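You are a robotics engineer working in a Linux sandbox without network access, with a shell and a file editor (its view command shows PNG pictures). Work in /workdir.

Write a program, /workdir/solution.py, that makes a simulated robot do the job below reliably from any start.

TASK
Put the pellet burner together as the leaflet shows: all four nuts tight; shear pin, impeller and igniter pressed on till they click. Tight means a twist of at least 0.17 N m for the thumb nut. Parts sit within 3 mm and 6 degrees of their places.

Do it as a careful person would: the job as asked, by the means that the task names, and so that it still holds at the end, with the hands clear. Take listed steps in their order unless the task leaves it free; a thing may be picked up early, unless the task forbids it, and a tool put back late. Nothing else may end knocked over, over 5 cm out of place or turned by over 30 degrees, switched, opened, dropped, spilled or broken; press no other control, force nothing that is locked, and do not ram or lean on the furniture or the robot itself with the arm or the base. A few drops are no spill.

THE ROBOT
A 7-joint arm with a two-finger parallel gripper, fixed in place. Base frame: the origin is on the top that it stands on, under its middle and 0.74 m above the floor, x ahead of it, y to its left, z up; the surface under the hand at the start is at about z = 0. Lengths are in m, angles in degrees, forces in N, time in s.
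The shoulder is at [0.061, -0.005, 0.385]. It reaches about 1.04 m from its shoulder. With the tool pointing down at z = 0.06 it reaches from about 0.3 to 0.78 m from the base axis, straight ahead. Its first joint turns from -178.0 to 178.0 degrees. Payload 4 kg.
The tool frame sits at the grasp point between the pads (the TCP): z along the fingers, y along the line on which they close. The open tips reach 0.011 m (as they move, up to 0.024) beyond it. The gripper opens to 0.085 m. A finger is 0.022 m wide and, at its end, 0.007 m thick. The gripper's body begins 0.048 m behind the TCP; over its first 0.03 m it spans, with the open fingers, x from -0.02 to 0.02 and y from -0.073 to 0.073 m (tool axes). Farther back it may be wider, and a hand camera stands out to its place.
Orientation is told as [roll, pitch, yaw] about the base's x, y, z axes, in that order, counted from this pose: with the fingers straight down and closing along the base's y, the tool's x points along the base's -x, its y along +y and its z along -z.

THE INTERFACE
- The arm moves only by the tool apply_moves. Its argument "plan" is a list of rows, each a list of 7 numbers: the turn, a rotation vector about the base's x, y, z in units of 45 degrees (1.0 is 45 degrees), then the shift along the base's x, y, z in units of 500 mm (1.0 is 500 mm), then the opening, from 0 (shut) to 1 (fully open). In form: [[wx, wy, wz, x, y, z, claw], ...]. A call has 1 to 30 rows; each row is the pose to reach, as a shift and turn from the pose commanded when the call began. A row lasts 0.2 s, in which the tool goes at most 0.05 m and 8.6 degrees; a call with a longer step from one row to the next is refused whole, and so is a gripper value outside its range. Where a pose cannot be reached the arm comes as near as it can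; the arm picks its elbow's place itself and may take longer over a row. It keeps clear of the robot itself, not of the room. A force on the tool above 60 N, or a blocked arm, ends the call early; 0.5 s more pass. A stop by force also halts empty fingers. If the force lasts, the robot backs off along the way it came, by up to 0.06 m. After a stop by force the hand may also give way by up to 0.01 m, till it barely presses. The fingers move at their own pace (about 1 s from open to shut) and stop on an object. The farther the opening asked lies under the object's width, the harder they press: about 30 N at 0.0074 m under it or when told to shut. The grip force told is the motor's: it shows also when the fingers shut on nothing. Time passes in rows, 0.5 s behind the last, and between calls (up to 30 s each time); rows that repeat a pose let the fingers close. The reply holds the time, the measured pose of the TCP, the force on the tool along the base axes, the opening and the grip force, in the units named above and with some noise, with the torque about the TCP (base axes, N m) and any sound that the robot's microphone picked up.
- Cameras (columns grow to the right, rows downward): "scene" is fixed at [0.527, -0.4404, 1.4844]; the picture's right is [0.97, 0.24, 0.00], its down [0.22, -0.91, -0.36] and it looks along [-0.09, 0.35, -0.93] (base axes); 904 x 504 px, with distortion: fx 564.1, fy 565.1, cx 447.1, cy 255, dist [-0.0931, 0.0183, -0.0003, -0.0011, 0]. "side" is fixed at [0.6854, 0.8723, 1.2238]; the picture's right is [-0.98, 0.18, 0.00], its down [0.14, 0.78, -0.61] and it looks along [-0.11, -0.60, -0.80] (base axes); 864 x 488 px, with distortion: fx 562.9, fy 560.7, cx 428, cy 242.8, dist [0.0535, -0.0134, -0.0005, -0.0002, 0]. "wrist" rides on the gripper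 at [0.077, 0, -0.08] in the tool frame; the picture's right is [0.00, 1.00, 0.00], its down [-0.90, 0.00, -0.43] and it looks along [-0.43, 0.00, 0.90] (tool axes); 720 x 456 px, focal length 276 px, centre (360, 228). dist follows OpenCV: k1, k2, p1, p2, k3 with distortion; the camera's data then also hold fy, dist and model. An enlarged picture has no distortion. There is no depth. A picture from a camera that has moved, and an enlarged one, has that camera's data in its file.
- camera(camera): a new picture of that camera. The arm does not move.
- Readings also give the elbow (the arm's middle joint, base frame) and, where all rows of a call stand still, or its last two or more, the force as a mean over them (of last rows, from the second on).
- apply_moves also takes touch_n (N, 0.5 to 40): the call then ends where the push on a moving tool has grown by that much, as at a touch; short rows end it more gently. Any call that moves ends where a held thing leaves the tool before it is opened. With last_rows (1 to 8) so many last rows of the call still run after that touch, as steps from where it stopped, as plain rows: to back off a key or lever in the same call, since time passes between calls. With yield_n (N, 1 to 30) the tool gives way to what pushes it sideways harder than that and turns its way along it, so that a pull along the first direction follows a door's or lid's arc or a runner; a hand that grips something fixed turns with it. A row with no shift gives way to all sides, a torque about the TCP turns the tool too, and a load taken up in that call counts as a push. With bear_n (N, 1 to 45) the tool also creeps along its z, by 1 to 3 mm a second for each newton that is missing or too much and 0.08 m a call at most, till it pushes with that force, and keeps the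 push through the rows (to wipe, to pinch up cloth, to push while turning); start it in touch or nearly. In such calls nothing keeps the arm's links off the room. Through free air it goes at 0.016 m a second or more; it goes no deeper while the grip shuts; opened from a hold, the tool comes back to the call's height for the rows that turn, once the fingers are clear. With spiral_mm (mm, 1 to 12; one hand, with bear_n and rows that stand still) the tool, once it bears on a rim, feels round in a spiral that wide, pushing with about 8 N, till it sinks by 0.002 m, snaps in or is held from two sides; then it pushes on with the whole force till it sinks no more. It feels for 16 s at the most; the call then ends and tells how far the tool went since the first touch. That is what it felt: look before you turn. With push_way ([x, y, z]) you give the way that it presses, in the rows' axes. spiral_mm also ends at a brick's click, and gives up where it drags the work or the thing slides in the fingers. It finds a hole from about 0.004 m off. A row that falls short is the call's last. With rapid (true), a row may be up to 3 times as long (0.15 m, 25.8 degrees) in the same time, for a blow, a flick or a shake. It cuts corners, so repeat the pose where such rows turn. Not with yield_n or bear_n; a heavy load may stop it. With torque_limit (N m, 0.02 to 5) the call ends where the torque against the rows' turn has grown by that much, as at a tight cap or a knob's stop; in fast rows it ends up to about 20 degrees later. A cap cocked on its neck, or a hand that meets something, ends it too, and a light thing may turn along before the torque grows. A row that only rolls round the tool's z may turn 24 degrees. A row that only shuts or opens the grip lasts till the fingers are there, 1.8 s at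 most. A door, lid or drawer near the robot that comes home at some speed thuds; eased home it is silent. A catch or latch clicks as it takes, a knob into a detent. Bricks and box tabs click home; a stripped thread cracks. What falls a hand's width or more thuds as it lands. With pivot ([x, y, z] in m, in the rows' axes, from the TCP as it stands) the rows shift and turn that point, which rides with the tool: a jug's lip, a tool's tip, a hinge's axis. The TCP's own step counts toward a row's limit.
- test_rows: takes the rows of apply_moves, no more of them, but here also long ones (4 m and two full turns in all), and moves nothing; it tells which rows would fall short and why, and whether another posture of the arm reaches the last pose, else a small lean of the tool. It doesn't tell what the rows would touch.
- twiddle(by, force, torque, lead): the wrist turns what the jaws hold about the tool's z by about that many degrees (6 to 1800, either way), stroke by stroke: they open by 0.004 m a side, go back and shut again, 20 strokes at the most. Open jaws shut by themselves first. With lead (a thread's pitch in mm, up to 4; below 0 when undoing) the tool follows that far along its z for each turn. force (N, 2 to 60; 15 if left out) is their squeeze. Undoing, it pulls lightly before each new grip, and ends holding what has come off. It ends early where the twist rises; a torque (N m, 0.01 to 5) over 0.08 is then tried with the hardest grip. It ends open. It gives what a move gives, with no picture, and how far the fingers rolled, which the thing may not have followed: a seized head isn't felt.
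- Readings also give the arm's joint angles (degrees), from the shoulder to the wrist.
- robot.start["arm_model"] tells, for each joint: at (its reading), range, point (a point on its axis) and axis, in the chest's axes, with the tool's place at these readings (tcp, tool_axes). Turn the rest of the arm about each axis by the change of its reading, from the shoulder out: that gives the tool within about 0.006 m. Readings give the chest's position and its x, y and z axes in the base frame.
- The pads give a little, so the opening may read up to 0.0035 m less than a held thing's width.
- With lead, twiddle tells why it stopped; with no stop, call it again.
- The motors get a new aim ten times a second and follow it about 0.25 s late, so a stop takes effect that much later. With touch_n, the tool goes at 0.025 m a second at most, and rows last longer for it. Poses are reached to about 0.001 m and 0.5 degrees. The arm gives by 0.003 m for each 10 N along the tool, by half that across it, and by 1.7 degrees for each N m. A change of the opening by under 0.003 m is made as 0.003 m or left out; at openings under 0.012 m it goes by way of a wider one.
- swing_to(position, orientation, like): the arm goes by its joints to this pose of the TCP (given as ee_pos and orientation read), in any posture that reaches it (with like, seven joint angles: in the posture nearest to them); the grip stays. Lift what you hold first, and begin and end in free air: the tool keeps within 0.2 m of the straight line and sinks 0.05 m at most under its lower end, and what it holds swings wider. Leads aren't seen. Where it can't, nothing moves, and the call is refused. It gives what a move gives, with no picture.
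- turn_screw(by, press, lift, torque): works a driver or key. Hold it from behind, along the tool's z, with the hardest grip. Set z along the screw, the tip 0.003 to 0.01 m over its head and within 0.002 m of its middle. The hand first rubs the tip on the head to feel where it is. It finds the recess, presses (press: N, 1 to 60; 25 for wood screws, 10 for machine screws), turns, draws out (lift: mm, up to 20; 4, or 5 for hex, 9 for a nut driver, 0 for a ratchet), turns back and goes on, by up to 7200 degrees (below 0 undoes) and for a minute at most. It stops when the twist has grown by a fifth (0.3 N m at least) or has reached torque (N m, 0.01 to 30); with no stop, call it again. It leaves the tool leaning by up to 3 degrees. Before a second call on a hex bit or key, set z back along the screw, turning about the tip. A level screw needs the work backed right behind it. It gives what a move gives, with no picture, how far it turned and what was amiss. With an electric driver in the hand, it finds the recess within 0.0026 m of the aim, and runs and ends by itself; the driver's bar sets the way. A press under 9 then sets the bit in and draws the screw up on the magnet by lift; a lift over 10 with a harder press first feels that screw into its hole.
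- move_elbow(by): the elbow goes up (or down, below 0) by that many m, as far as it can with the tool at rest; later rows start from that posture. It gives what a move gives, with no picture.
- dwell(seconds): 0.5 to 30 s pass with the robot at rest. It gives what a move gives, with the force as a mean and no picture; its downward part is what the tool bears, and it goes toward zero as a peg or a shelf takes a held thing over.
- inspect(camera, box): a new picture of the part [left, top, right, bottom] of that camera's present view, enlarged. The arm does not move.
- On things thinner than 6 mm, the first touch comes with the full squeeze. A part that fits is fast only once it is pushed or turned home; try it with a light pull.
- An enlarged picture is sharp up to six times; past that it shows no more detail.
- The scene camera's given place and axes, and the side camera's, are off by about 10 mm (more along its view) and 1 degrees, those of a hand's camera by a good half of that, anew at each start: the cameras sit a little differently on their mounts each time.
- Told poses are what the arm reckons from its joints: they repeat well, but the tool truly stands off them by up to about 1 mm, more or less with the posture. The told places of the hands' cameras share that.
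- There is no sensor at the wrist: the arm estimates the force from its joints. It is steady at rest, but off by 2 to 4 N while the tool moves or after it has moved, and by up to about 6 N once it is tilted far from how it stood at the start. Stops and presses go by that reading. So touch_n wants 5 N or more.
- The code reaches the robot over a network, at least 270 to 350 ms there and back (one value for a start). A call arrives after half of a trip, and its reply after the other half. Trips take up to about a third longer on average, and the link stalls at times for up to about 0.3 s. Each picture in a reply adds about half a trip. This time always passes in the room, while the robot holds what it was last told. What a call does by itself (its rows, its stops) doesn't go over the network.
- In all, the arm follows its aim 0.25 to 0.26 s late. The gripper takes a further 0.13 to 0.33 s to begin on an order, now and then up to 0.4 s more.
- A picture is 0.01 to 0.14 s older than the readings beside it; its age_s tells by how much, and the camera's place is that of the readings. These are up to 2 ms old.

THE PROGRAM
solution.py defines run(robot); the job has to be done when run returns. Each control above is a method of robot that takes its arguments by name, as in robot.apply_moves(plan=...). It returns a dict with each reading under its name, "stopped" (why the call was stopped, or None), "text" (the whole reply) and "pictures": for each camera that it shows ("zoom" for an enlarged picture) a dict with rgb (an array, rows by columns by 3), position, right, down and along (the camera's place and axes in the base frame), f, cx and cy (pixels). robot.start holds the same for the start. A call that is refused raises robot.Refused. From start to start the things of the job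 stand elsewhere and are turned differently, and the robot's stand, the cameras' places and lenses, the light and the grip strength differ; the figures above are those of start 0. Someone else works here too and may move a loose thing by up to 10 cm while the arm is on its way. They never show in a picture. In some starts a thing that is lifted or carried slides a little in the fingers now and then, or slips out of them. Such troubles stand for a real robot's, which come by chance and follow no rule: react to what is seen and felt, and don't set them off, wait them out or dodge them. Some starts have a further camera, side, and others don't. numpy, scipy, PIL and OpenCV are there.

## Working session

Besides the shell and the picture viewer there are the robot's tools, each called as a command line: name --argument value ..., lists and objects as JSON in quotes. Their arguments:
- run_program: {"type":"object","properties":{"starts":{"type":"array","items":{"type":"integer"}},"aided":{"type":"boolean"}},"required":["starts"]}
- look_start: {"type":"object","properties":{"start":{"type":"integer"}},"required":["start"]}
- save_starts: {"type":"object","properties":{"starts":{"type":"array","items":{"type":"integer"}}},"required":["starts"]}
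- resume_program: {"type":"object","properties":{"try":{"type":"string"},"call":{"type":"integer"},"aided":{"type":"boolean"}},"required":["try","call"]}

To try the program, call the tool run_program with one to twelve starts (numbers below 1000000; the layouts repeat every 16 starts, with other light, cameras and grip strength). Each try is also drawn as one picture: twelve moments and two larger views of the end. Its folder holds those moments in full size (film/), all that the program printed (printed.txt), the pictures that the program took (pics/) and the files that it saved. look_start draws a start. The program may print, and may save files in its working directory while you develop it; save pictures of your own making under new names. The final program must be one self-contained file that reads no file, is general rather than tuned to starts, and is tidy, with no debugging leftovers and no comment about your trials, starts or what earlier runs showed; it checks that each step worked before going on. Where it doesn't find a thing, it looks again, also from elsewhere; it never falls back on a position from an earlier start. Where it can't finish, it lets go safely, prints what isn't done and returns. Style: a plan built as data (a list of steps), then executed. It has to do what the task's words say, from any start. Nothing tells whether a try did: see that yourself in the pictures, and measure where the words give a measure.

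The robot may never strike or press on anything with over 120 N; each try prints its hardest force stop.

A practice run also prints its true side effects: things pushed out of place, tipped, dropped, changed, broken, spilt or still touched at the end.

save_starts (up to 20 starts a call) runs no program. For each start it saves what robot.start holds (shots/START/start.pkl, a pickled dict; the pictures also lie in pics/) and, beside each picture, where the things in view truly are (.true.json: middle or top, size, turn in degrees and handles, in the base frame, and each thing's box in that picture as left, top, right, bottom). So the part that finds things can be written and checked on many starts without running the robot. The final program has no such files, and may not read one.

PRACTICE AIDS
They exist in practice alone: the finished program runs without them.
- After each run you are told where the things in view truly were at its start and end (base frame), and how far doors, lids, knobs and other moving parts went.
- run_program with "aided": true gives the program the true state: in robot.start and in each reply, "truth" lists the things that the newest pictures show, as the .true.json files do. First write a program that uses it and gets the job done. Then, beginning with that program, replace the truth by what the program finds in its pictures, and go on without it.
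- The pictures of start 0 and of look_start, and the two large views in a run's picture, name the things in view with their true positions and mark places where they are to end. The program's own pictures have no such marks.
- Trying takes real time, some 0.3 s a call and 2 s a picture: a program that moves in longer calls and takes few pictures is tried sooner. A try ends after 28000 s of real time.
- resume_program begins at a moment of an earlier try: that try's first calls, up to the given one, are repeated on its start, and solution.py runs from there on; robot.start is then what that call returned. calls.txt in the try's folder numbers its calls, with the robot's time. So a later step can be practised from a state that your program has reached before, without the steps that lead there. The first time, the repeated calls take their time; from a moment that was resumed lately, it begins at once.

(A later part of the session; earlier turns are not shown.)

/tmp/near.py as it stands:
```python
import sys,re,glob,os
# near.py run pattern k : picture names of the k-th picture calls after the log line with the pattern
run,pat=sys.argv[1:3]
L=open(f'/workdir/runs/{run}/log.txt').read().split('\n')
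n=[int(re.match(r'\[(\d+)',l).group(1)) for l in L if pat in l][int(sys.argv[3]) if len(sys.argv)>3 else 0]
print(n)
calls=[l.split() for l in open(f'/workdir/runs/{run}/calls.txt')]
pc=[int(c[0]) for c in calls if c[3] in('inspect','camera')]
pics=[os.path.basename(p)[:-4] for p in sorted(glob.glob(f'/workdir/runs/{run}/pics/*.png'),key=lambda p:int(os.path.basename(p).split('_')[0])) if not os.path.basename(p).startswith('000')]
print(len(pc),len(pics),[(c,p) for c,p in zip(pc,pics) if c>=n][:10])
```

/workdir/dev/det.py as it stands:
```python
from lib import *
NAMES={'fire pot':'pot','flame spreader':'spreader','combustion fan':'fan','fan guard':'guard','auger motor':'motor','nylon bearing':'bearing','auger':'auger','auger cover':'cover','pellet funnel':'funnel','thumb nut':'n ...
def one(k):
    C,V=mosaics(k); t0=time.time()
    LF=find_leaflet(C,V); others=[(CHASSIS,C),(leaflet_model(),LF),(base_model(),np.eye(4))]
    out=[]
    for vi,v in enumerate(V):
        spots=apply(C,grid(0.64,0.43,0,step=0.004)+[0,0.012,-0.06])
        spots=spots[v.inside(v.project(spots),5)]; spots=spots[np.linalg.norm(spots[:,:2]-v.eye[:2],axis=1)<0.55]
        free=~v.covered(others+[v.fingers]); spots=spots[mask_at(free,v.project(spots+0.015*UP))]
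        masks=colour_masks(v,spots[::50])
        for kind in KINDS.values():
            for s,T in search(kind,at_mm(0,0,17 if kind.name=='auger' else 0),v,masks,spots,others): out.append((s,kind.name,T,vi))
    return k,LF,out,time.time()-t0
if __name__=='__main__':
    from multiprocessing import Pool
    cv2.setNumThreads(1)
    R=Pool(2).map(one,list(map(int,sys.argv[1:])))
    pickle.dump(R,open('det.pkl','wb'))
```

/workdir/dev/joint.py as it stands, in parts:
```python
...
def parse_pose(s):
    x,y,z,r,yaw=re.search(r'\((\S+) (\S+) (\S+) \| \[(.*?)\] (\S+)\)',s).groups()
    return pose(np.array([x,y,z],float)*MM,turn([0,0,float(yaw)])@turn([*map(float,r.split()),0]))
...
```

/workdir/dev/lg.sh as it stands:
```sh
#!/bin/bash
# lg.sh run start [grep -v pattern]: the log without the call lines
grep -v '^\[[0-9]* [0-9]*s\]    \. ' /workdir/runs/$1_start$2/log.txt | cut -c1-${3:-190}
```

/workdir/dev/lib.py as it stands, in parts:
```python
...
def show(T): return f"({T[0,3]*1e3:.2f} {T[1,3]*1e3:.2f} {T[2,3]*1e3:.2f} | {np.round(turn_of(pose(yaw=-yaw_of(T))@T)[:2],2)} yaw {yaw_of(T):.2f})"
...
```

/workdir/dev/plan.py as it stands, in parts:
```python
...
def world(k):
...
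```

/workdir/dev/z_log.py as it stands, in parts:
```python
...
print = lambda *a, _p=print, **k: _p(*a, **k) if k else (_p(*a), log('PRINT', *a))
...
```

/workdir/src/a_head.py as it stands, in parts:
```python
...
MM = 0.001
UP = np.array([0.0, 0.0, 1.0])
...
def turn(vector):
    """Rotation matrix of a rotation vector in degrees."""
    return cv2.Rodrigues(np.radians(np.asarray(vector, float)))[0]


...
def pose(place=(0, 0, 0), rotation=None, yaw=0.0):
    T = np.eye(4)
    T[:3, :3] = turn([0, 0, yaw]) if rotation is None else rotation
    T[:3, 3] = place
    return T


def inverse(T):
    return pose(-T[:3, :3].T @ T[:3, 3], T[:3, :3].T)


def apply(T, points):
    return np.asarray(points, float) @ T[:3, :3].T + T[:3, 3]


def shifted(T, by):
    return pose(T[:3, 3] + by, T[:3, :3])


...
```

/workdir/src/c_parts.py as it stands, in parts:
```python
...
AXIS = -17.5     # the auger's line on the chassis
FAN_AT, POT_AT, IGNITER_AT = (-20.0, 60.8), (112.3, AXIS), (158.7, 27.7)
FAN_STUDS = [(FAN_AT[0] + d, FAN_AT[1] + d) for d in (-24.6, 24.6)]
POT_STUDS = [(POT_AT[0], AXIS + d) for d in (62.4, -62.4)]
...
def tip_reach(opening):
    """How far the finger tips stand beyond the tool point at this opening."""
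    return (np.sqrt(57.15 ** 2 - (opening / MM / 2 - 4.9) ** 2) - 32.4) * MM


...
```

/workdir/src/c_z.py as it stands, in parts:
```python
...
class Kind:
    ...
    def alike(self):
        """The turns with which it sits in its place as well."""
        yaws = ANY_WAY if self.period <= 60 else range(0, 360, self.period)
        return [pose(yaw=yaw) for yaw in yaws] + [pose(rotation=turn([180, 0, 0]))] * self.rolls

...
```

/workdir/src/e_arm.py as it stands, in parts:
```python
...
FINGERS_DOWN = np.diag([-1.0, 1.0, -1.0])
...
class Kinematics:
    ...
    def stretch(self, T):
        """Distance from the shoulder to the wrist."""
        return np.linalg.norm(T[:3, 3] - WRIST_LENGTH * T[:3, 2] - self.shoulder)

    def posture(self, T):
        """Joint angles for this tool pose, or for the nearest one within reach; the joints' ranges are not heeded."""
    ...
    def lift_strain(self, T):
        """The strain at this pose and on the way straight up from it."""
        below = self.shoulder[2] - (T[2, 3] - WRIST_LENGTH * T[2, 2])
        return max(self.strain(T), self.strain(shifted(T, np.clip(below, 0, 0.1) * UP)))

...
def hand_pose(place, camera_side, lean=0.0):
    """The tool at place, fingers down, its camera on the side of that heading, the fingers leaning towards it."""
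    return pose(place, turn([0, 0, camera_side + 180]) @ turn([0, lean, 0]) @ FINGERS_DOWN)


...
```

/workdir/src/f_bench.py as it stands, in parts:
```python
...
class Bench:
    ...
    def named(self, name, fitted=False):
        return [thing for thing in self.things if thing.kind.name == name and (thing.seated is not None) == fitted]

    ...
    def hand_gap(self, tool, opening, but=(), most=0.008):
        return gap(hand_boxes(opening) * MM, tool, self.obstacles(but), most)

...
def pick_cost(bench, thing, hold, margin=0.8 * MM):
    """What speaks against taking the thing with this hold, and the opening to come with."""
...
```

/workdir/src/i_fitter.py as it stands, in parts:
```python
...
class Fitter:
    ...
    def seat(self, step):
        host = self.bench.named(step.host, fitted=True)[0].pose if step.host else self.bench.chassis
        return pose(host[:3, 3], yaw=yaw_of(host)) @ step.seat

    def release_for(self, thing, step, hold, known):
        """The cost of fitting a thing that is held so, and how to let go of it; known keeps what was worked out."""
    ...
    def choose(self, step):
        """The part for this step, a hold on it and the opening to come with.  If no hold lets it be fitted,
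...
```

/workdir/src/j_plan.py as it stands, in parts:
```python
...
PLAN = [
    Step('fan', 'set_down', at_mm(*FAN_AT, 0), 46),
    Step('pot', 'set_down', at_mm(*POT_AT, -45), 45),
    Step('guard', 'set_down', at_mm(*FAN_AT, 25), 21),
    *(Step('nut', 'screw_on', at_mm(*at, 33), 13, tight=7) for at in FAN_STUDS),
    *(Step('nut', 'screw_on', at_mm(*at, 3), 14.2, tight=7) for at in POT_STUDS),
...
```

```bash
cd /workdir; grep -n 'PRINT' runs/013_start9/log.txt | head -4; awk '/== nut/{c++} c>=4' runs/013_start9/log.txt | cut -c1-200 | head -34; echo; awk '/== fan/{c++} c>=1' runs/013_start2/log.txt | cut -c1-200 | head -32
```

```text
161:[193 506s] PRINT nut: the fingers did not close on the nut
173:[206 518s] PRINT nut: the nut was not where it had been
239:[267 986s] PRINT nut: there is no way to hold the nut
240:[267 986s] PRINT nut: there is no way to hold the nut
[206 518s] choose == nut hold (2.3 -6.3 36.0 | [ -0. -20.] 110.0) w 25 cost 1.7 open 39 cpu 3
[207 523s]    . swing_to   p [ 116.5 -187.8  130.3] F [ 0. -1.  1.] w 38.7 g 0 q [-73  35  -1 134   3  31  -1]  
[208 524s]    . apply_moves 1  p [ 115.2 -188.7   91.9] F [ 0. -0.  1.] w 38.7 g 0 q [-74  42  -1 134   3  24   0]  
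[209 525s]    . apply_moves 1  p [ 115.9 -188.9   92.3] F [-0. -0.  1.] w 38.7 g 0 q [-74  42  -1 134   3  24   0]  mean force: [-0.52, -0.35, 1.09]
[210 525s] refit nut 1.18 (107.3 -160.5 0.2 | [0.  0.2] -5.6) d[0.93 2.35 0.22] r[-0.11  0.28 -5.05] vs-truth [-0.62 -0.49 -0.26] yaw 0 tilt 0 
[211 527s]    . apply_moves 1  p [ 113.4 -182.    78.6] F [ 1. -1.  2.] w 38.7 g 0 q [-75  45  -1 135   0  20  -2]  
[212 530s]    . apply_moves 10 {'touch_n': 6.0} p [ 109.7 -166.5   36.3] F [ 0. -1.  0.] w 38.7 g 0 q [-75  53   0 137   0  10  -2]  
[213 531s]    . apply_moves 1  p [ 109.7 -166.5   36.4] F [ 0. -2.  0.] w 23.1 g 30 q [-75  53   0 137   0  10  -2]  mean force: [0.43, -1.36, 0.46]
[214 534s]    . apply_moves 11 {'touch_n': 16.0} p [ 110.8 -166.7   89. ] F [ 1. -1. -1.] w 23.1 g 31 q [-75  43  -1 138   0  19  -2]  
[215 534s] gauge d[-0.2  -1.03 -0.25] r[0.02 0.24 0.22] m [0.86 0.73] vs-truth [-0.43 -0.51  0.22] yaw -0 tilt 0 
[216 536s]    . apply_moves 2  p [ 109.7 -166.1  170.5] F [ 1. -1. -1.] w 23.1 g 31 q [-75  26  -1 136   0  37  -1]  
[217 540s]    . swing_to   p [389.6 -87.4 170.3] F [-1. -2. -1.] w 23.1 g 31 q [-16  38   0 105  -2  57  -2]  
[218 542s]    . apply_moves 1 {'touch_n': 9.0} p [387.5 -88.8 150. ] F [ 1. -1. -1.] w 23.1 g 31 q [-16  41   0 106  -2  54  -2]  
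[219 542s] gauge d[ 0.06 -0.01 -0.09] r[-0.01 -0.02  0.19] m [0.88 0.73] vs-truth [-0.31 -0.27  0.99] yaw -0 tilt 0 
[220 542s] sight_seat d[ 0.67 -0.15 -0.01] r[ 0.    0.   -0.08] m [0.77 0.32] 
[221 544s]    . apply_moves 1  p [389.7 -87.6 145. ] F [ 1. -2.  0.] w 23.1 g 31 q [-16  41   0 106  -2  52  -2]  
[222 545s]    . apply_moves 1  p [389.  -88.5 144.8] F [ 1. -2. -0.] w 23.1 g 31 q [-16  41   0 107  -2  52  -2]  
[223 546s]    . apply_moves 1  p [389.  -88.3 144.8] F [ 1. -2. -0.] w 23.1 g 31 q [-16  41   0 107  -2  52  -2]  
[224 548s]    . apply_moves 7 {'touch_n': 6.0} p [388.4 -86.9 134.4] F [-0. -2.  1.] w 23.1 g 30 q [-16  42   0 107  -2  50  -2] STOP stopped in row 7: touch
[224 548s] lower to -2.5 () -> 5.3 off [-0.31  1.05] 
[225 549s]    . apply_moves 1  p [389.4 -87.5 134.3] F [-1. -2.  0.] w 34.3 g 0 q [-16  42   0 107  -2  51  -2]  mean force: [-0.66, -1.66, 0.69]
[226 551s]    . apply_moves 2  p [398.4 -91.3 162.3] F [-0. -1. -1.] w 34.3 g 0 q [-16  40   0 104  -2  56  -2]  
[227 552s]    . apply_moves 3  p [383.4 -84.7 162.1] F [ 0. -3. -1.] w 34.3 g 0 q [-15  28   0 126   0  26   0]  
[228 553s]    . apply_moves 1  p [382.6 -85.1 154.9] F [ 0. -2.  0.] w 34.3 g 0 q [-15  29   0 127   0  24   0]  
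[229 555s]    . apply_moves 5 {'touch_n': 6.0} p [383.2 -84.7 132.4] F [ 0. -1. -0.] w 34.3 g 0 q [-15  33   0 127   0  20   0]  
[230 618s]    . twiddle  {'by': 1800, 'force': 15, 'torque': 0.3, 'lead': 1.0} p [382.4 -84.7 130.5] F [-0. -1. -1.] w 35.2 g 0 q [  24   45   57  130  -64   42 -155]  mean force: [-0.3, -1.0, -0.56] 
[231 690s]    . twiddle  {'by': 1800, 'force': 15, 'torque': 0.3, 'lead': 1.0} p [382.2 -84.1 128.6] F [-0. -1. -1.] w 35.2 g 0 q [  26   46   58  130  -64   42 -166]  mean force: [-0.11, -1.28, -0.86
[232 738s]    . twiddle  {'by': 1800, 'force': 15, 'torque': 0.3, 'lead': 1.0} p [383.  -84.2 128.8] F [-1. -1. -0.] w 35.2 g 0 q [  18   40   46  129  -56   34 -111] STOP mean force: [-0.75, -1.04, -
[233 739s]    . apply_moves 1  p [382.3 -84.1 149. ] F [-1. -2. -1.] w 35.2 g 0 q [  20   38   49  128  -51   36 -115]  
[234 739s] sits nut True 1.20 (5.5 85.2 32.4 | [ 0.4 -0.1] 140.0) d[-0.19 -0.87 -0.6 ] r[ 0.17  0.21 -0.02] vs-truth [ 0.05 -2.2   0.51] yaw -0 tilt 0 
[234 739s] choose == nut hold (6.2 -4.7 34.9 | [18.6 15.1] 15.1) w 25 cost 4.7 open 43 cpu 24
[235 765s]    . apply_moves 1  p [382.4 -84.2 167.2] F [ 0. -0. -1.] w 35.2 g 0 q [  23   36   53  128  -47   39 -118]  
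[236 769s]    . swing_to   p [ 164.8 -109.6  167.4] F [ 1. -1. -0.] w 35.2 g 0 q [ -45   29    3  137   -2   39 -128]  
[237 770s]    . apply_moves 1  p [ 164.3 -109.2  123.4] F [ 0. -1.  0.] w 35.2 g 0 q [ -45   37    3  138   -4   29 -127]  

[49 117s] choose == fan hold (2.7 -0.0 28.8 | [  0. -12.] 180.0) w 60 cost 1.0 open 74 
[50 127s]    . swing_to   p [155.7 272.9 119.3] F [-2.  2. -1.] w 85.2 g 0 q [ 65  37   1 126 -13  29 -15]  
[51 128s]    . apply_moves 1  p [155.4 272.6  86.7] F [-1. -0.  1.] w 85.2 g 0 q [ 64  42   0 127 -14  22 -14]  
[52 130s]    . apply_moves 1  p [155.3 272.5  86.9] F [-1. -0.  1.] w 74.5 g 0 q [ 64  42  -1 127 -14  22 -14]  mean force: [-0.7, -0.42, 1.04]
[53 130s] refit fan 1.22 (142.5 263.1 -0.3 | [-0.   0.3] 36.9) d[-0.33 -0.18  0.31] r[-0.47  0.07  0.03] vs-truth [-0.45 -1.87 -0.75] yaw -0 tilt 0 
[54 132s]    . apply_moves 1  p [152.2 271.2  72.3] F [-1.  1.  2.] w 74.5 g 0 q [ 64  44  -1 127 -14  20 -14]  
[55 134s]    . apply_moves 9 {'touch_n': 6.0} p [145.8 265.2  28.8] F [-1.  1.  1.] w 74.5 g 0 q [ 63  52  -4 128 -15  11 -13]  
[56 136s]    . apply_moves 1  p [145.9 265.3  28.9] F [-2.  1.  0.] w 0.0 g 27 q [ 63  52  -3 128 -15  12 -14]  mean force: [-1.47, 0.52, -0.11]
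[57 138s]    . apply_moves 1  p [145.9 265.4  28.9] F [-2.  1.  0.] w 74.5 g 0 q [ 63  52  -3 128 -15  12 -14]  mean force: [-1.74, 0.62, 0.01]
[58 140s]    . apply_moves 2  p [155.6 273.6  87.6] F [-0.  1. -1.] w 74.5 g 0 q [ 64  42   0 126 -14  23 -14]  
[58 140s] PRINT fan: the fingers did not close on the fan
[58 140s] choose == fan hold (2.7 -0.0 28.8 | [  0. -12.] 180.0) w 60 cost 1.0 open 74 
[59 141s]    . apply_moves 1  p [155.4 273.5  87.3] F [-0.  1. -1.] w 74.5 g 0 q [ 64  42   0 126 -14  23 -14]  
[60 142s]    . apply_moves 1  p [155.4 273.5  87.4] F [-0.  1. -1.] w 74.5 g 0 q [ 64  42   0 126 -14  23 -14]  mean force: [-0.36, 1.28, -1.3]
[61 142s] refit fan 0.05 (142.5 263.1 -0.3 | [-0.   0.3] 36.9) d[0. 0. 0.] r[0. 0. 0.] vs-truth [-36.45  89.13  -0.75] yaw 1 tilt 0 
[62 144s]    . apply_moves 1  p [155.2 273.1 122.5] F [ 0.  2. -0.] w 74.5 g 0 q [ 65  36   1 126 -13  29 -16]  
[63 146s]    . swing_to   p [150.8 288.5 256.9] F [-1.  2. -0.] w 74.5 g 0 q [ 68   6  -5 135   1  27  -1]  
[64 148s]    . apply_moves 1  p [149.9 287.4 255.9] F [-0.  1.  0.] w 74.5 g 0 q [ 68   6  -5 136   1  27  -1]  
[68 148s] refit cover 1.01 (107.3 363.6 -0.6 | [-0.3 -0.5] 56.5) d[-0.26  0.91 -0.68] r[ 0.65  0.55 -0.01] vs-truth [ 0.06 -1.53 -1.22] yaw -0 tilt 0 
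[68 148s] refit guard 0.89 (-3.3 298.2 0.8 | [0.5 1. ] 54.4) d[ 0.67  0.54 -0.13] r[-0.22 -0.07  0.05] vs-truth [-0.26 -1.77  0.17] yaw 0 tilt 0 
[68 148s] refit impeller 0.95 (311.9 271.1 1.4 | [-0.4 -0.1] 20.8) d[0.14 0.76 0.13] r[-0.25  0.16 -0.11] vs-truth [-1.11 -1.82  1.02] yaw -0 tilt 0 
[68 148s] refit bearing 0.92 (36.3 233.8 0.6 | [-0.1 -0.4] 11.6) d[-0.21 -0.34  0.09] r[ 0.14 -0.23 -0.03] vs-truth [-0.77 -1.16  0.39] yaw -0 tilt 0 
[68 148s] look_round [142.55 263.13  12.25] 
[68 148s] PRINT fan: the fan was not where it had been
[68 148s] PRINT fan: there is no way to hold the fan
[68 148s] PRINT fan: there is no way to hold the fan
[68 148s] PRINT fan: there is no way to hold the fan
[68 148s] PRINT fan: there is no way to hold the fan
[68 148s] PRINT fan: there is no way to hold the fan
[68 148s] PRINT fan: there is no way to hold the fan
[68 148s] PRINT Stopped, as the fan could not be fitted. Not fitted: fan, pot, guard, nut, nut, nut, nut, bearing, motor, auger, impeller, pin, cover, igniter, spreader, funnel.
[69 157s]    . apply_moves 2  p [149.9 287.1 300.2] F [-1.  2. -1.] w 74.5 g 0 q [ 67   0  -5 131   0  38   1]  
```

```bash
cd /workdir; dev/lg.sh 013 9 | grep -E 'refit nut|PRINT|== nut|look_round' | head -24; python /tmp/near.py 013_start2 'fan was not where' ; python /tmp/near.py 013_start2 'fingers did not close'; python /tmp/near.py 013_start9 'no way to hold' ; ls runs/013_start9/pics | tail -12; ls runs/013_start2/film runs/013_start9/film
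```

```text
[153 265s] choose == nut hold (0.2 -0.5 34.0 | [-0. -2.] 110.0) w 25 cost 0.2 open 39 
[159 276s] refit nut 1.20 (238.4 -538.1 0.0 | [ 0.2 -0.1] -4.0) d[2.67 2.63 0.34] r[ 0.15  0.15 -1.4 ] vs-truth [-0.64  0.86 -0.45] yaw 0 tilt 0 
[181 480s] choose == nut hold (0.0 0.0 33.7 | [0. 0.] 100.0) w 25 cost 0.0 open 39 
[188 496s] refit nut 1.21 (73.0 -478.3 0.1 | [ 0.1 -0. ] -6.2) d[2.09 1.85 0.14] r[ 0.15  0.1  -1.44] vs-truth [ 0.   -0.35 -0.42] yaw -0 tilt 0 
[193 506s] PRINT nut: the fingers did not close on the nut
[193 506s] choose == nut hold (0.0 0.0 33.7 | [0. 0.] 100.0) w 25 cost 0.0 open 39 
[196 508s] refit nut 0.01 (73.0 -478.3 0.1 | [ 0.1 -0. ] -6.2) d[0. 0. 0.] r[0. 0. 0.] vs-truth [ 24.   -94.35  -0.42] yaw -0 tilt 180 
[206 518s] refit nut 1.06 (48.1 -383.9 23.2 | [179.6  -0. ] -168.6) d[ 0.03 -0.13  0.06] r[-0.2  -0.07  7.01] vs-truth [-0.96  0.17 -0.31] yaw 0 tilt 180 
[206 518s] look_round [  73.   -478.35   11.58] 
[206 518s] PRINT nut: the nut was not where it had been
[206 518s] choose == nut hold (2.3 -6.3 36.0 | [ -0. -20.] 110.0) w 25 cost 1.7 open 39 cpu 3
[210 525s] refit nut 1.18 (107.3 -160.5 0.2 | [0.  0.2] -5.6) d[0.93 2.35 0.22] r[-0.11  0.28 -5.05] vs-truth [-0.62 -0.49 -0.26] yaw 0 tilt 0 
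[234 739s] choose == nut hold (6.2 -4.7 34.9 | [18.6 15.1] 15.1) w 25 cost 4.7 open 43 cpu 24
[240 772s] refit nut 1.24 (141.5 -87.6 0.4 | [0.3 0.2] -12.4) d[-0.35 -1.44  0.01] r[-0.    0.04 -2.36] vs-truth [-0.46 -1.67 -0.13] yaw -0 tilt 0 
[267 986s] PRINT nut: there is no way to hold the nut
[267 986s] PRINT nut: there is no way to hold the nut
[267 986s] PRINT nut: there is no way to hold the nut
[267 986s] PRINT nut: there is no way to hold the nut
[267 986s] PRINT nut: there is no way to hold the nut
[267 986s] PRINT nut: there is no way to hold the nut
[267 986s] PRINT nut: there is no way to hold the nut
[267 986s] PRINT nut: there is no way to hold the nut
[267 986s] PRINT Stopped, as the nut could not be fitted. Not fitted: nut, bearing, motor, auger, impeller, pin, cover, igniter, spreader, funnel.
68
32 32 [(68, '084_zoom')]
58
32 32 [(61, '076_zoom'), (65, '080_zoom'), (66, '081_zoom'), (67, '082_zoom'), (68, '084_zoom')]
267
86 86 []
283_zoom.json
283_zoom.png
288_zoom.json
288_zoom.png
289_wrist.json
289_wrist.png
291_zoom.json
291_zoom.png
292_wrist.json
292_wrist.png
307_zoom.json
307_zoom.png
runs/013_start2/film:
00_0s.png
01_18s.png
02_26s.png
03_42s.png
04_54s.png
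05_60s.png
06_70s.png
07_105s.png
08_127s.png
09_141s.png
10_149s.png
11_157s.png

runs/013_start9/film:
00_0s.png
01_33s.png
02_55s.png
03_104s.png
04_136s.png
05_172s.png
06_213s.png
07_268s.png
08_439s.png
09_534s.png
10_778s.png
11_1019s.png
```

```bash
cd /workdir; dev/lg.sh 013 4 | awk '/== auger/{f=1} f' | head -34; dev/lg.sh 013 4 | head -1; cat dev/plan.py
```

```text
[298 1257s] choose == auger hold (95.0 0.0 31.0 | [0. 0.] 112.0) w 26 cost 1.0 open 40 cpu 14
[304 1279s] refit auger 1.41 (418.9 -43.3 14.6 | [14.9  0.1] 80.3) d[-1.1   2.55 -1.58] r[ 2.98 14.34 -0.09] vs-truth [-1.43 -0.05  1.46] yaw 0 tilt 15 
[309 1289s] gauge d[-0.95 -0.82  0.87] r[ 0.52 -0.6   0.75] m [0.66 0.76] vs-truth [-0.27 -0.43  0.94] yaw -0 tilt 15 
[309 1289s] PRINT auger: the auger cannot be fitted as it is held
[315 1306s] lower to -4 () -> 1.0 off [0.93 0.36] 
[318 1309s] refit auger 1.55 (137.5 297.9 14.3 | [-13.4   0. ] 120.3) d[-2.67 -1.43 -0.62] r[  6.57 -11.35  -0.02] vs-truth [-0.6  -0.84  1.28] yaw 0 tilt 15 
[318 1309s] lay_aside  
[318 1309s] choose == auger hold (96.0 -8.0 29.9 | [ -5.7 -13.9] 112.7) w 26 cost 1.1 open 40 cpu 8
[321 1320s] refit auger 1.51 (137.3 297.9 14.2 | [-13.7  -0. ] 120.3) d[-0.18 -0.02 -0.1 ] r[ 0.15 -0.2  -0.03] vs-truth [-0.75 -0.84  1.22] yaw 0 tilt 15 
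[326 1332s] gauge d[ 0.12 -0.17  0.17] r[ 0.14 -0.22 -0.16] m [0.73 0.75] vs-truth [-0.34 -0.46  0.89] yaw 0 tilt 15 
[326 1332s] PRINT auger: the auger cannot be fitted as it is held
[331 1344s] lower to -4 () -> 0.9 off [-0.14  0.08] 
[334 1347s] refit auger 1.47 (167.7 326.5 14.3 | [-13.4  -0. ] 150.2) d[-1.19 -2.35 -0.46] r[11.87 -6.92 -0.02] vs-truth [ 0.04 -0.1   1.36] yaw 0 tilt 15 
[334 1347s] lay_aside  
[334 1347s] choose == auger hold (96.0 -8.0 29.9 | [ -5.7 -13.9] 112.7) w 26 cost 1.1 open 40 cpu 7
[340 1363s] refit auger 1.56 (167.3 326.2 14.2 | [-13.4   0. ] 150.2) d[-0.39 -0.24 -0.13] r[-0.07 -0.03 -0.06] vs-truth [-0.31 -0.26  1.14] yaw 0 tilt 15 
[345 1372s] gauge d[-0.05 -0.25 -0.03] r[ 0.15 -0.13 -0.02] m [0.74 0.75] vs-truth [-0.25 -0.51  1.13] yaw 0 tilt 15 
[345 1372s] PRINT auger: the auger cannot be fitted as it is held
[351 1385s] lower to -4 () -> 1.2 off [-0.44 -0.91] 
[354 1388s] refit auger 1.48 (136.2 296.8 14.1 | [-17.1  -0.1] 119.7) d[-2.55 -1.26 -0.92] r[  8.76 -14.73  -0.1 ] vs-truth [-0.03 -0.48  1.28] yaw -0 tilt 15 
[354 1388s] lay_aside  
[354 1388s] choose == auger hold (96.0 -8.0 29.9 | [ -5.7 -13.9] 112.7) w 26 cost 1.1 open 40 cpu 4
[359 1400s] refit auger 1.56 (136.2 296.6 14.1 | [-13.7   0. ] 119.7) d[-0.02 -0.15  0.01] r[-1.77  2.82  0.05] vs-truth [-0.11 -0.67  1.09] yaw -0 tilt 15 
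[364 1409s] gauge d[-0.3  -0.27  0.76] r[0.03 0.52 0.1 ] m [0.72 0.75] vs-truth [-0.38 -0.7   0.55] yaw -0 tilt 15 
[364 1409s] PRINT auger: the auger cannot be fitted as it is held
[370 1422s] lower to -4 () -> 0.5 off [-0.46  0.67] 
[373 1425s] refit auger 1.48 (136.2 298.0 14.1 | [-17.   -0.1] 120.2) d[-2.58 -1.58 -0.27] r[  8.43 -14.87  -0.11] vs-truth [ 0.23 -0.61  1.27] yaw 0 tilt 15 
[373 1425s] lay_aside  
[373 1425s] choose == auger hold (96.0 -8.0 29.9 | [ -5.7 -13.9] 112.7) w 26 cost 1.1 open 40 cpu 4
[378 1437s] refit auger 1.57 (136.3 297.9 14.4 | [-13.9   0. ] 120.3) d[ 0.13 -0.18  0.25] r[-1.66  2.59  0.09] vs-truth [ 0.26 -0.85  1.35] yaw 0 tilt 15 
[383 1447s] gauge d[-0.17 -0.18  0.37] r[ 0.03 -0.33 -0.03] m [0.74 0.75] vs-truth [-0.4  -0.45  0.76] yaw 0 tilt 15 
[383 1447s] PRINT auger: the auger cannot be fitted as it is held
[389 1459s] lower to -4 () -> 1.3 off [ 0.22 -0.16] 
[392 1462s] refit auger 1.49 (137.2 297.4 14.0 | [-17.3  -0.1] 120.0) d[-2.28 -1.38 -1.2 ] r[  8.84 -14.79   0.  ] vs-truth [ 0.48 -0.08  1.11] yaw -0 tilt 15 
[12 33s] set_up (296.3 -80.1 60.0 | [0. 0.] -89.9) mount [ 1.02 -1.14 -1.26] [-0.02  0.21 -0.21] cpu 3
from lib import *
from det import NAMES
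NAMES=dict(NAMES,**{'igniter rod':'igniter','shear pin':'pin'})
CAL=pickle.load(open('/workdir/dev/cal.pkl','rb')); DET={r[0]:r for r in pickle.load(open('/workdir/dev/det.pkl','rb'))}
class FakeHand: pass
def world(k):
    st=pickle.load(open(f'/workdir/shots/{k}/start.pkl','rb'))
    kin=Kinematics(st); b=Bench(kin,CAL[k][0])
    b.leaflet=DET[k][1] if k in DET else b.chassis@at_mm(0,220,-60)
    for t in truth(k):
        if t['name'] not in NAMES: continue
        K=KINDS[NAMES[t['name']]]; T=pose(yaw=t['yaw']); T=shifted(T,t['centre']-apply(T,K.model.middle))
        if K.name not in('auger','pin','igniter'): T[2,3]=0
        if any(o.kind is K and apart(o.pose,T)<0.01 for o in b.things): continue
        b.things.append(Thing(K,T))
    ig=b.named('igniter')[0].pose
    b.things.append(Thing(KINDS['stand'],ig@inverse(IN_STAND['igniter'])))
    if k in DET:
        c=[(s,T) for s,n,T,v in DET[k][2] if n=='rest']
        if c: b.things.append(Thing(KINDS['rest'],max(c,key=lambda x:x[0])[1]))
    b.things.append(Thing(KINDS['mug'],b.chassis@at_mm(-525,350,-60)))
    h=FakeHand(); h.bench=b; h.kinematics=kin
    return b,Fitter(h,None)
def desc(h): 
    return f"t{tool_tilt(h.tool):.0f}"+("P" if abs(h.width-0.026)<1e-4 else "")+(f"r{angle_between(h.tool,h.coming):.0f}" if angle_between(h.tool,h.coming)>1 else '')
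def do(b,f,step):
    s=''
    for _ in range(4):
        try: th,h,op=f.choose(step)
        except Trouble as e: return s+'NONE',None
        c,rel=f.release_for(th,step,h,{})
        s+=desc(h)+(f"o{(op-h.width)*500:.0f}" if op-h.width<0.013 else '')
        if rel: 
            th.pose=f.seat(step)@rel.turn; th.seated=inverse(b.chassis)@th.pose
            return s+(f"d{rel.drop}" if rel.drop else '')+(f"c{c:.0f}" if c>1.5 else ''),th
        th.pose,_=parking_place(b,th,h,best_rest(th.kind,h)[0]); s+='>PARK>'
    return s+'LOOP',None
def one(k):
    b,f=world(k); out=[]; t0=time.time()
    for step in PLAN:
        s,th=do(b,f,step)
        if th is None and b.named(step.part):
            th=b.named(step.part)[0]; th.pose=f.seat(step); th.seated=inverse(b.chassis)@th.pose
        out.append(step.part[:3]+':'+s)
    return f"{k} {time.time()-t0:.0f}s "+' '.join(out)
if __name__=='__main__':
    from multiprocessing import Pool
    for r in Pool(2).imap(one,list(map(int,sys.argv[1:])) or range(16)): print(r,flush=True)
```

```bash
cd /workdir/dev; cat > /tmp/a.py <<'E'
import sys; sys.path.insert(0,'/workdir/dev')
from plan import *
for k in (4,):
    b,f=world(k)
    for step in PLAN[:9]:
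        th=b.named(step.part)[0]; th.pose=f.seat(step); th.seated=inverse(b.chassis)@th.pose
    step=PLAN[9]; th=b.named('auger')[0]; seat=f.seat(step); kin=b.kinematics
    g=th.kind.grips[1]
    for flip in (0,1):
      for side in (22,202):
        print('flip',flip,'side',side)
        for ang in range(-45,46,5):
            a=ang-180*flip
            fr=pose([a/15*MM,0,0],turn([a,0,0]))
            H=fr@pose(np.array(g.centre)*MM,hand_pose([0,0,0],side+90)[:3,:3])@pose([0,0,3.6*MM-tip_reach(0.026)])
            row=[]
            for drop in (0,4,8,14):
                T=shifted(seat,drop*MM*UP)@th.kind.alike[flip]@H
                row.append('%5.1f'%(min(b.hand_gap(T,w,[th]) for w in (0.026,0.031))*1e3))
            if kin.stretch(T)>0.235: print('  ',ang,'stretch %.0f'%(kin.stretch(T)*1e3),kin.posture(T).round(),'strain %.1f'%kin.lift_strain(T),*row)
E
python /tmp/a.py; python - <<'E'
import sys; sys.path.insert(0,'/workdir/dev')
from plan import *
for k in range(16):
    b,f=world(k); print(k,show(b.chassis),[round(np.linalg.norm((apply(b.chassis,np.r_[at,0]*MM)-b.kinematics.shoulder)[:2])*1e3) for at in FAN_STUDS+POT_STUDS+[(-102.5,AXIS),IGNITER_AT]])
E
```

```text
flip 0 side 22
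   -45 stretch 468 [ -9.  55.   0. 102.   6.  67.  25.] strain 0.1  -4.4  -3.7  -1.4   2.8
   -40 stretch 444 [ -9.  52.   0. 107.   7.  61.  26.] strain 0.1  -3.0  -3.0  -1.1   4.4
   -35 stretch 420 [-10.  48.   0. 112.   7.  55.  26.] strain 0.1  -3.1  -1.9   0.3   6.1
   -30 stretch 396 [-10.  44.   0. 117.   7.  48.  26.] strain 0.1  -2.7  -0.8   1.9   7.8
   -25 stretch 370 [-11.  41.   0. 122.   7.  42.  27.] strain 0.1  -2.5  -0.1   3.6   8.0
   -20 stretch 344 [-12.  38.   0. 127.   7.  35.  27.] strain 0.1  -1.7   1.3   5.3   8.0
   -15 stretch 317 [-13.  35.   0. 131.   7.  28.  28.] strain 0.1  -0.5   2.9   6.9   8.0
   -10 stretch 290 [-14.  33.   0. 136.   7.  20.  29.] strain 0.1   0.6   4.6   8.0   8.0
   -5 stretch 263 [-16.  32.   0. 141.   7.  12.  31.] strain 0.1   2.2   6.2   8.0   8.0
   0 stretch 235 [-18.  31.   0. 146.   0.   3.  40.] strain inf   3.8   7.8   8.0   8.0
flip 0 side 202
   -45 stretch 468 [  -9.   55.    0.  102.    6.   67. -155.] strain 1.6  -5.0  -3.7  -1.4   2.8
   -40 stretch 444 [  -9.   52.    0.  107.    7.   61. -154.] strain 1.6  -3.0  -3.0  -1.1   4.4
   -35 stretch 420 [ -10.   48.    0.  112.    7.   55. -154.] strain 1.5  -3.1  -1.9   0.3   6.1
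   -30 stretch 396 [ -10.   44.    0.  117.    7.   48. -154.] strain 1.5  -2.7  -0.8   1.9   7.8
   -25 stretch 370 [ -11.   41.    0.  122.    7.   42. -153.] strain 1.5  -2.5  -0.1   3.6   8.0
   -20 stretch 344 [ -12.   38.    0.  127.    7.   35. -153.] strain 1.5  -1.7   1.3   5.3   8.0
   -15 stretch 317 [ -13.   35.    0.  131.    7.   28. -152.] strain 1.5  -0.5   2.9   6.9   8.0
   -10 stretch 290 [ -14.   33.    0.  136.    7.   20. -151.] strain 1.4   0.6   4.6   8.0   8.0
   -5 stretch 263 [ -16.   32.    0.  141.    7.   12. -149.] strain 1.3   2.2   6.2   8.0   8.0
   0 stretch 235 [ -18.   31.    0.  146.    0.    3. -140.] strain inf   3.8   7.8   8.0   8.0
flip 1 side 22
   -45 stretch 466 [ -7.  55.   0. 103.   5.  67.  25.] strain 0.1  -5.2  -4.2  -1.4   2.8
   -40 stretch 443 [ -8.  52.   0. 108.   5.  61.  25.] strain 0.1  -3.6  -3.1  -1.1   4.4
   -35 stretch 419 [ -8.  48.   0. 112.   6.  55.  25.] strain 0.1  -3.2  -1.9   0.3   6.1
   -30 stretch 394 [ -9.  44.   0. 117.   6.  48.  26.] strain 0.1  -2.7  -0.9   1.9   7.8
   -25 stretch 368 [ -9.  41.   0. 122.   6.  42.  26.] strain 0.1  -2.5  -0.1   3.6   8.0
   -20 stretch 342 [-10.  38.   0. 127.   6.  35.  26.] strain 0.1  -1.7   1.3   5.3   8.0
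   -15 stretch 315 [-11.  35.   0. 132.   6.  28.  27.] strain 0.1  -0.5   2.9   6.9   8.0
   -10 stretch 288 [-12.  33.   0. 137.   6.  20.  28.] strain 0.1   0.6   4.6   8.0   8.0
   -5 stretch 260 [-14.  31.   0. 142.   6.  12.  30.] strain 0.3   2.2   6.2   8.0   8.0
flip 1 side 202
   -45 stretch 466 [  -7.   55.    0.  103.    5.   67. -155.] strain 1.6  -5.2  -4.2  -1.4   2.8
   -40 stretch 443 [  -8.   52.    0.  108.    5.   61. -155.] strain 1.6  -3.6  -3.1  -1.1   4.4
   -35 stretch 419 [  -8.   48.    0.  112.    6.   55. -155.] strain 1.6  -3.2  -1.9   0.3   6.1
   -30 stretch 394 [  -9.   44.    0.  117.    6.   48. -154.] strain 1.6  -2.7  -0.9   1.9   7.8
   -25 stretch 368 [  -9.   41.    0.  122.    6.   42. -154.] strain 1.5  -2.5  -0.1   3.6   8.0
   -20 stretch 342 [ -10.   38.    0.  127.    6.   35. -154.] strain 1.5  -1.7   1.3   5.3   8.0
   -15 stretch 315 [ -11.   35.    0.  132.    6.   28. -153.] strain 1.5  -0.5   2.9   6.9   8.0
   -10 stretch 288 [ -12.   33.    0.  137.    6.   20. -152.] strain 1.5   0.6   4.6   8.0   8.0
   -5 stretch 260 [ -14.   31.    0.  142.    6.   12. -150.] strain 1.6   2.2   6.2   8.0   8.0
0 (436.30 16.36 60.00 | [0. 0.] yaw -135.03) [434, 436, 342, 240, 448, 306]
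1 (299.24 -79.68 60.00 | [0. 0.] yaw -89.93) [278, 335, 343, 250, 223, 358]
2 (336.28 11.29 60.00 | [0. 0.] yaw -45.07) [279, 347, 389, 324, 204, 416]
3 (297.52 -180.31 60.00 | [0. 0.] yaw -90.04) [306, 372, 407, 332, 233, 430]
4 (296.56 -79.96 60.00 | [0. 0.] yaw -90.18) [275, 333, 340, 247, 220, 356]
5 (298.20 -79.62 60.00 | [0. 0.] yaw -90.05) [277, 334, 342, 249, 222, 357]
6 (296.18 320.08 60.00 | [0. 0.] yaw -89.97) [455, 451, 350, 260, 476, 309]
7 (297.77 -80.98 60.00 | [0. 0.] yaw -90.06) [277, 334, 342, 249, 222, 358]
8 (247.69 -130.32 60.00 | [0. 0.] yaw -90.04) [240, 305, 336, 265, 173, 360]
9 (296.28 -81.00 60.00 | [0. 0.] yaw -90.07) [275, 333, 341, 248, 220, 356]
10 (519.96 301.67 60.00 | [0. 0.] yaw 180.00) [570, 504, 432, 516, 647, 407]
11 (479.91 -57.43 60.00 | [0. 0.] yaw -44.98) [414, 484, 541, 483, 335, 572]
12 (365.34 -55.21 60.00 | [0. 0.] yaw -134.90) [366, 382, 307, 187, 367, 283]
13 (408.55 11.63 60.00 | [0. 0.] yaw -45.09) [349, 418, 461, 391, 273, 487]
14 (298.47 -229.88 60.00 | [0. 0.] yaw -90.10) [331, 400, 444, 377, 255, 471]
15 (305.91 -235.30 60.00 | [0. 0.] yaw -89.51) [340, 409, 454, 386, 264, 480]
```

```bash
cd /workdir/dev; dev=1; ../dev/lg.sh 013 4 | grep -E 'sits|survey' | cut -c1-300; cat > /tmp/a.py <<'E'
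import sys; sys.path.insert(0,'/workdir/dev')
from plan import *
from joint import parse_pose
b,f=world(4)
for step in PLAN[:9]:
    th=b.named(step.part)[0]; th.pose=f.seat(step); th.seated=inverse(b.chassis)@th.pose
step=PLAN[9]; th=b.named('auger')[0]
for s in ('(137.3 297.9 14.2 | [-13.7  -0. ] 120.3)','(418.9 -43.3 14.6 | [14.9  0.1] 80.3)'):
    th.pose=parse_pose(s)
    t,h,o=f.choose(step); print(show(h.coming@inverse(pose(rotation=FINGERS_DOWN))),f.release_for(th,step,h,{}),pick_cost(b,th,h))
E
python /tmp/a.py
```

```text
[49 113s] survey stations 5 rest:1.18 fan:1.16 spreader:1.10 bearing:1.08 nut:1.06 nut:1.05 funnel:1.04 stand:1.03 igniter:1.00 pin:1.00 cover:1.02 motor:0.99 guard:0.99 impeller:0.93 auger:
[72 162s] sits fan True 1.16 (-20.1 61.2 -0.1 | [-0.   0.1] -0.4) d[ 0.43  0.11 -0.12] r[ 0.05  0.04 -0.36] vs-truth [-0.86  0.77  0.09] yaw -0 tilt 0 
[95 202s] sits pot True 1.09 (112.4 -17.7 -44.7 | [0.1 0.1] -179.8) d[-0.25 -0.12  0.31] r[-0.14  0.11  0.18] vs-truth [-1.28  0.54  0.04] yaw 0 tilt 0 
[118 244s] sits guard True 1.20 (-19.9 61.0 25.3 | [0.2 0. ] -0.2) d[ 0.17 -0.06  0.28] r[ 0.02 -0.21 -0.22] vs-truth [-0.94 -0.1   0.07] yaw -0 tilt 0 
[149 469s] sits nut True 1.18 (-44.4 36.4 33.6 | [0.1 0.1] 150.9) d[ 0.22 -0.19  0.53] r[-0.05  0.17  0.92] vs-truth [-0.47 -0.8   1.3 ] yaw -0 tilt 0 
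[181 699s] sits nut True 1.17 (5.0 86.1 33.6 | [0.2 0. ] 129.2) d[ 0.72 -0.32  0.64] r[ 0.1   0.1  -0.75] vs-truth [-0.29 -0.99  1.35] yaw 0 tilt 0 
[215 930s] sits nut True 1.19 (113.1 44.9 3.5 | [0.2 0.2] 56.9) d[-0.03 -0.75  0.58] r[ 0.25 -0.01 -3.14] vs-truth [-0.91 -0.46  1.26] yaw -0 tilt 0 
[247 1166s] sits nut True 1.20 (112.8 -79.9 3.1 | [ 0.2 -0.1] 106.7) d[ 0.02 -0.49  0.14] r[ 0.18 -0.05 -3.29] vs-truth [-0.83 -0.09  0.98] yaw -0 tilt 0 
[276 1219s] sits bearing True 1.16 (-63.8 -17.4 0.3 | [-0.6  0. ] -179.8) d[0.14 0.14 0.25] r[-0.06 -0.6   0.17] vs-truth [-1.34 -0.41  0.64] yaw 0 tilt 0 
[298 1257s] sits motor True 1.05 (-146.0 -16.9 0.0 | [ 1.3 -0. ] 0.2) d[ 0.58  0.42 -0.04] r[-0.05 -1.37  0.19] vs-truth [-1.3  -0.66 -0.13] yaw 0 tilt 0 
(96.00 -8.02 29.92 | [ -5.7  -13.87] yaw 112.70) (inf, None) (np.float64(0.07434722373982643), 0.04)
(94.33 5.38 30.50 | [3.77 9.26] yaw 112.31) (np.float64(2.0102225904279267), Release(turn=array([[1., 0., 0., 0.],
       [0., 1., 0., 0.],
       [0., 0., 1., 0.],
       [0., 0., 0., 1.]]), drop=4, opening=0.036000000000000004)) (np.float64(0.023311728849202375), 0.04)
```

```bash
cd /workdir; awk '/did not come up/{f=1} f' runs/013_start8/log.txt | cut -c1-200 | sed -n '9,40p' | grep -v refit | head -24
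```

```text
[156 352s]    . apply_moves 2  p [304.4 -89.7 227.1] F [1. 0. 1.] w 34.4 g 0 q [-18  12   2 134   0  34   0]  
[158 358s]    . swing_to   p [302.9 -69.7 256.1] F [ 0.  1. -0.] w 34.4 g 0 q [-32   4  -2 138 -19  36  84]  
[159 359s]    . apply_moves 1  p [302.7 -69.6 257. ] F [-1.  1. -1.] w 34.4 g 0 q [-32   3  -2 138 -20  36  85]  
[164 368s]    . swing_to   p [ 302.  -107.2  226.8] F [-1.  0.  1.] w 34.4 g 0 q [-24  12   1 134  -1  34   1]  
[165 370s]    . apply_moves 1  p [ 302.2 -107.1  226.9] F [1. 1. 1.] w 34.4 g 0 q [-23  12   1 134   0  34   0]  
[167 374s]    . swing_to   p [ 182.7 -342.6  332.3] F [ 0.  1. -1.] w 34.4 g 0 q [-66   4   5 118  -1  45   1]  
[168 377s]    . swing_to   p [-150.6 -363.4  479.8] F [ 1.  0. -0.] w 34.4 g 0 q [-116   -4    4  102    0   56    0]  
[169 378s]    . apply_moves 1  p [-149.7 -362.5  479.7] F [ 1. -0. -0.] w 34.4 g 0 q [-116   -4    4  102    0   56    0]  
[174 383s]    . swing_to   p [ 203.6 -394.5  480.1] F [ 0. -1. -1.] w 34.4 g 0 q [-75  -3  -4 101   0  56   1]  
[175 384s]    . apply_moves 1  p [ 203.3 -394.2  479.6] F [ 0. -1. -0.] w 34.4 g 0 q [-75  -3  -4 102  -1  56   1]  
[180 390s]    . swing_to   p [ 412.3 -421.1  480.2] F [ 0. -1.  0.] w 34.4 g 0 q [-51  14  -1  82   0  58   0]  
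[181 392s]    . apply_moves 1  p [ 414.  -421.4  479.1] F [-0.  0.  1.] w 34.4 g 0 q [-51  15  -1  81   0  59   0]  
[186 397s]    . swing_to   p [ 528.4 -124.   484.5] F [ 0. -1.  0.] w 34.4 g 0 q [-17   6  -2  92   1  58  -1]  
[187 400s]    . swing_to   p [454.3 144.1 479.2] F [-1.  0. -1.] w 34.4 g 0 q [ 17  -3  -3 102   0  56   0]  
[188 401s]    . apply_moves 1  p [454.6 144.1 480.2] F [-1.  0. -1.] w 34.4 g 0 q [ 17  -3  -3 102   0  56   0]  
[193 406s]    . swing_to   p [269.6 363.8 479.5] F [ 0.  0. -0.] w 34.4 g 0 q [58  7 -2 86  1 76 -1]  
[194 407s]    . apply_moves 1  p [270.4 364.6 479.9] F [0. 0. 1.] w 34.4 g 0 q [58  8 -2 86  0 77  1]  
[199 417s]    . swing_to   p [396.4 151.  340.8] F [-1.  1. -0.] w 34.4 g 0 q [ 25   9   1 110   0  56   0]  
[200 420s]    . swing_to   p [304.3 -64.8 226.7] F [1. 0. 0.] w 34.4 g 0 q [-14  11   1 136   0  33   0]  
[201 421s]    . apply_moves 1  p [303.3 -65.8 227.7] F [1. 1. 0.] w 34.4 g 0 q [-14  10   1 136   0  34   0]  
[203 426s]    . swing_to   p [541.5  91.5 213.8] F [-1. -1.  1.] w 34.4 g 0 q [ 21  36   1  97  22  48 -50]  
[204 430s]    . swing_to   p [579.8 481.9 190. ] F [-1. -0. -1.] w 34.4 g 0 q [  60   63    2   56   43   62 -102]  
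[205 431s]    . apply_moves 1  p [581.  482.3 157.1] F [-1.  1.  2.] w 34.4 g 0 q [  60   66    3   56   43   60 -105]  
[207 433s]    . apply_moves 1  p [579.6 481.1 187.3] F [-0.  1. -0.] w 34.4 g 0 q [  60   63    3   56   42   62 -102]  
```

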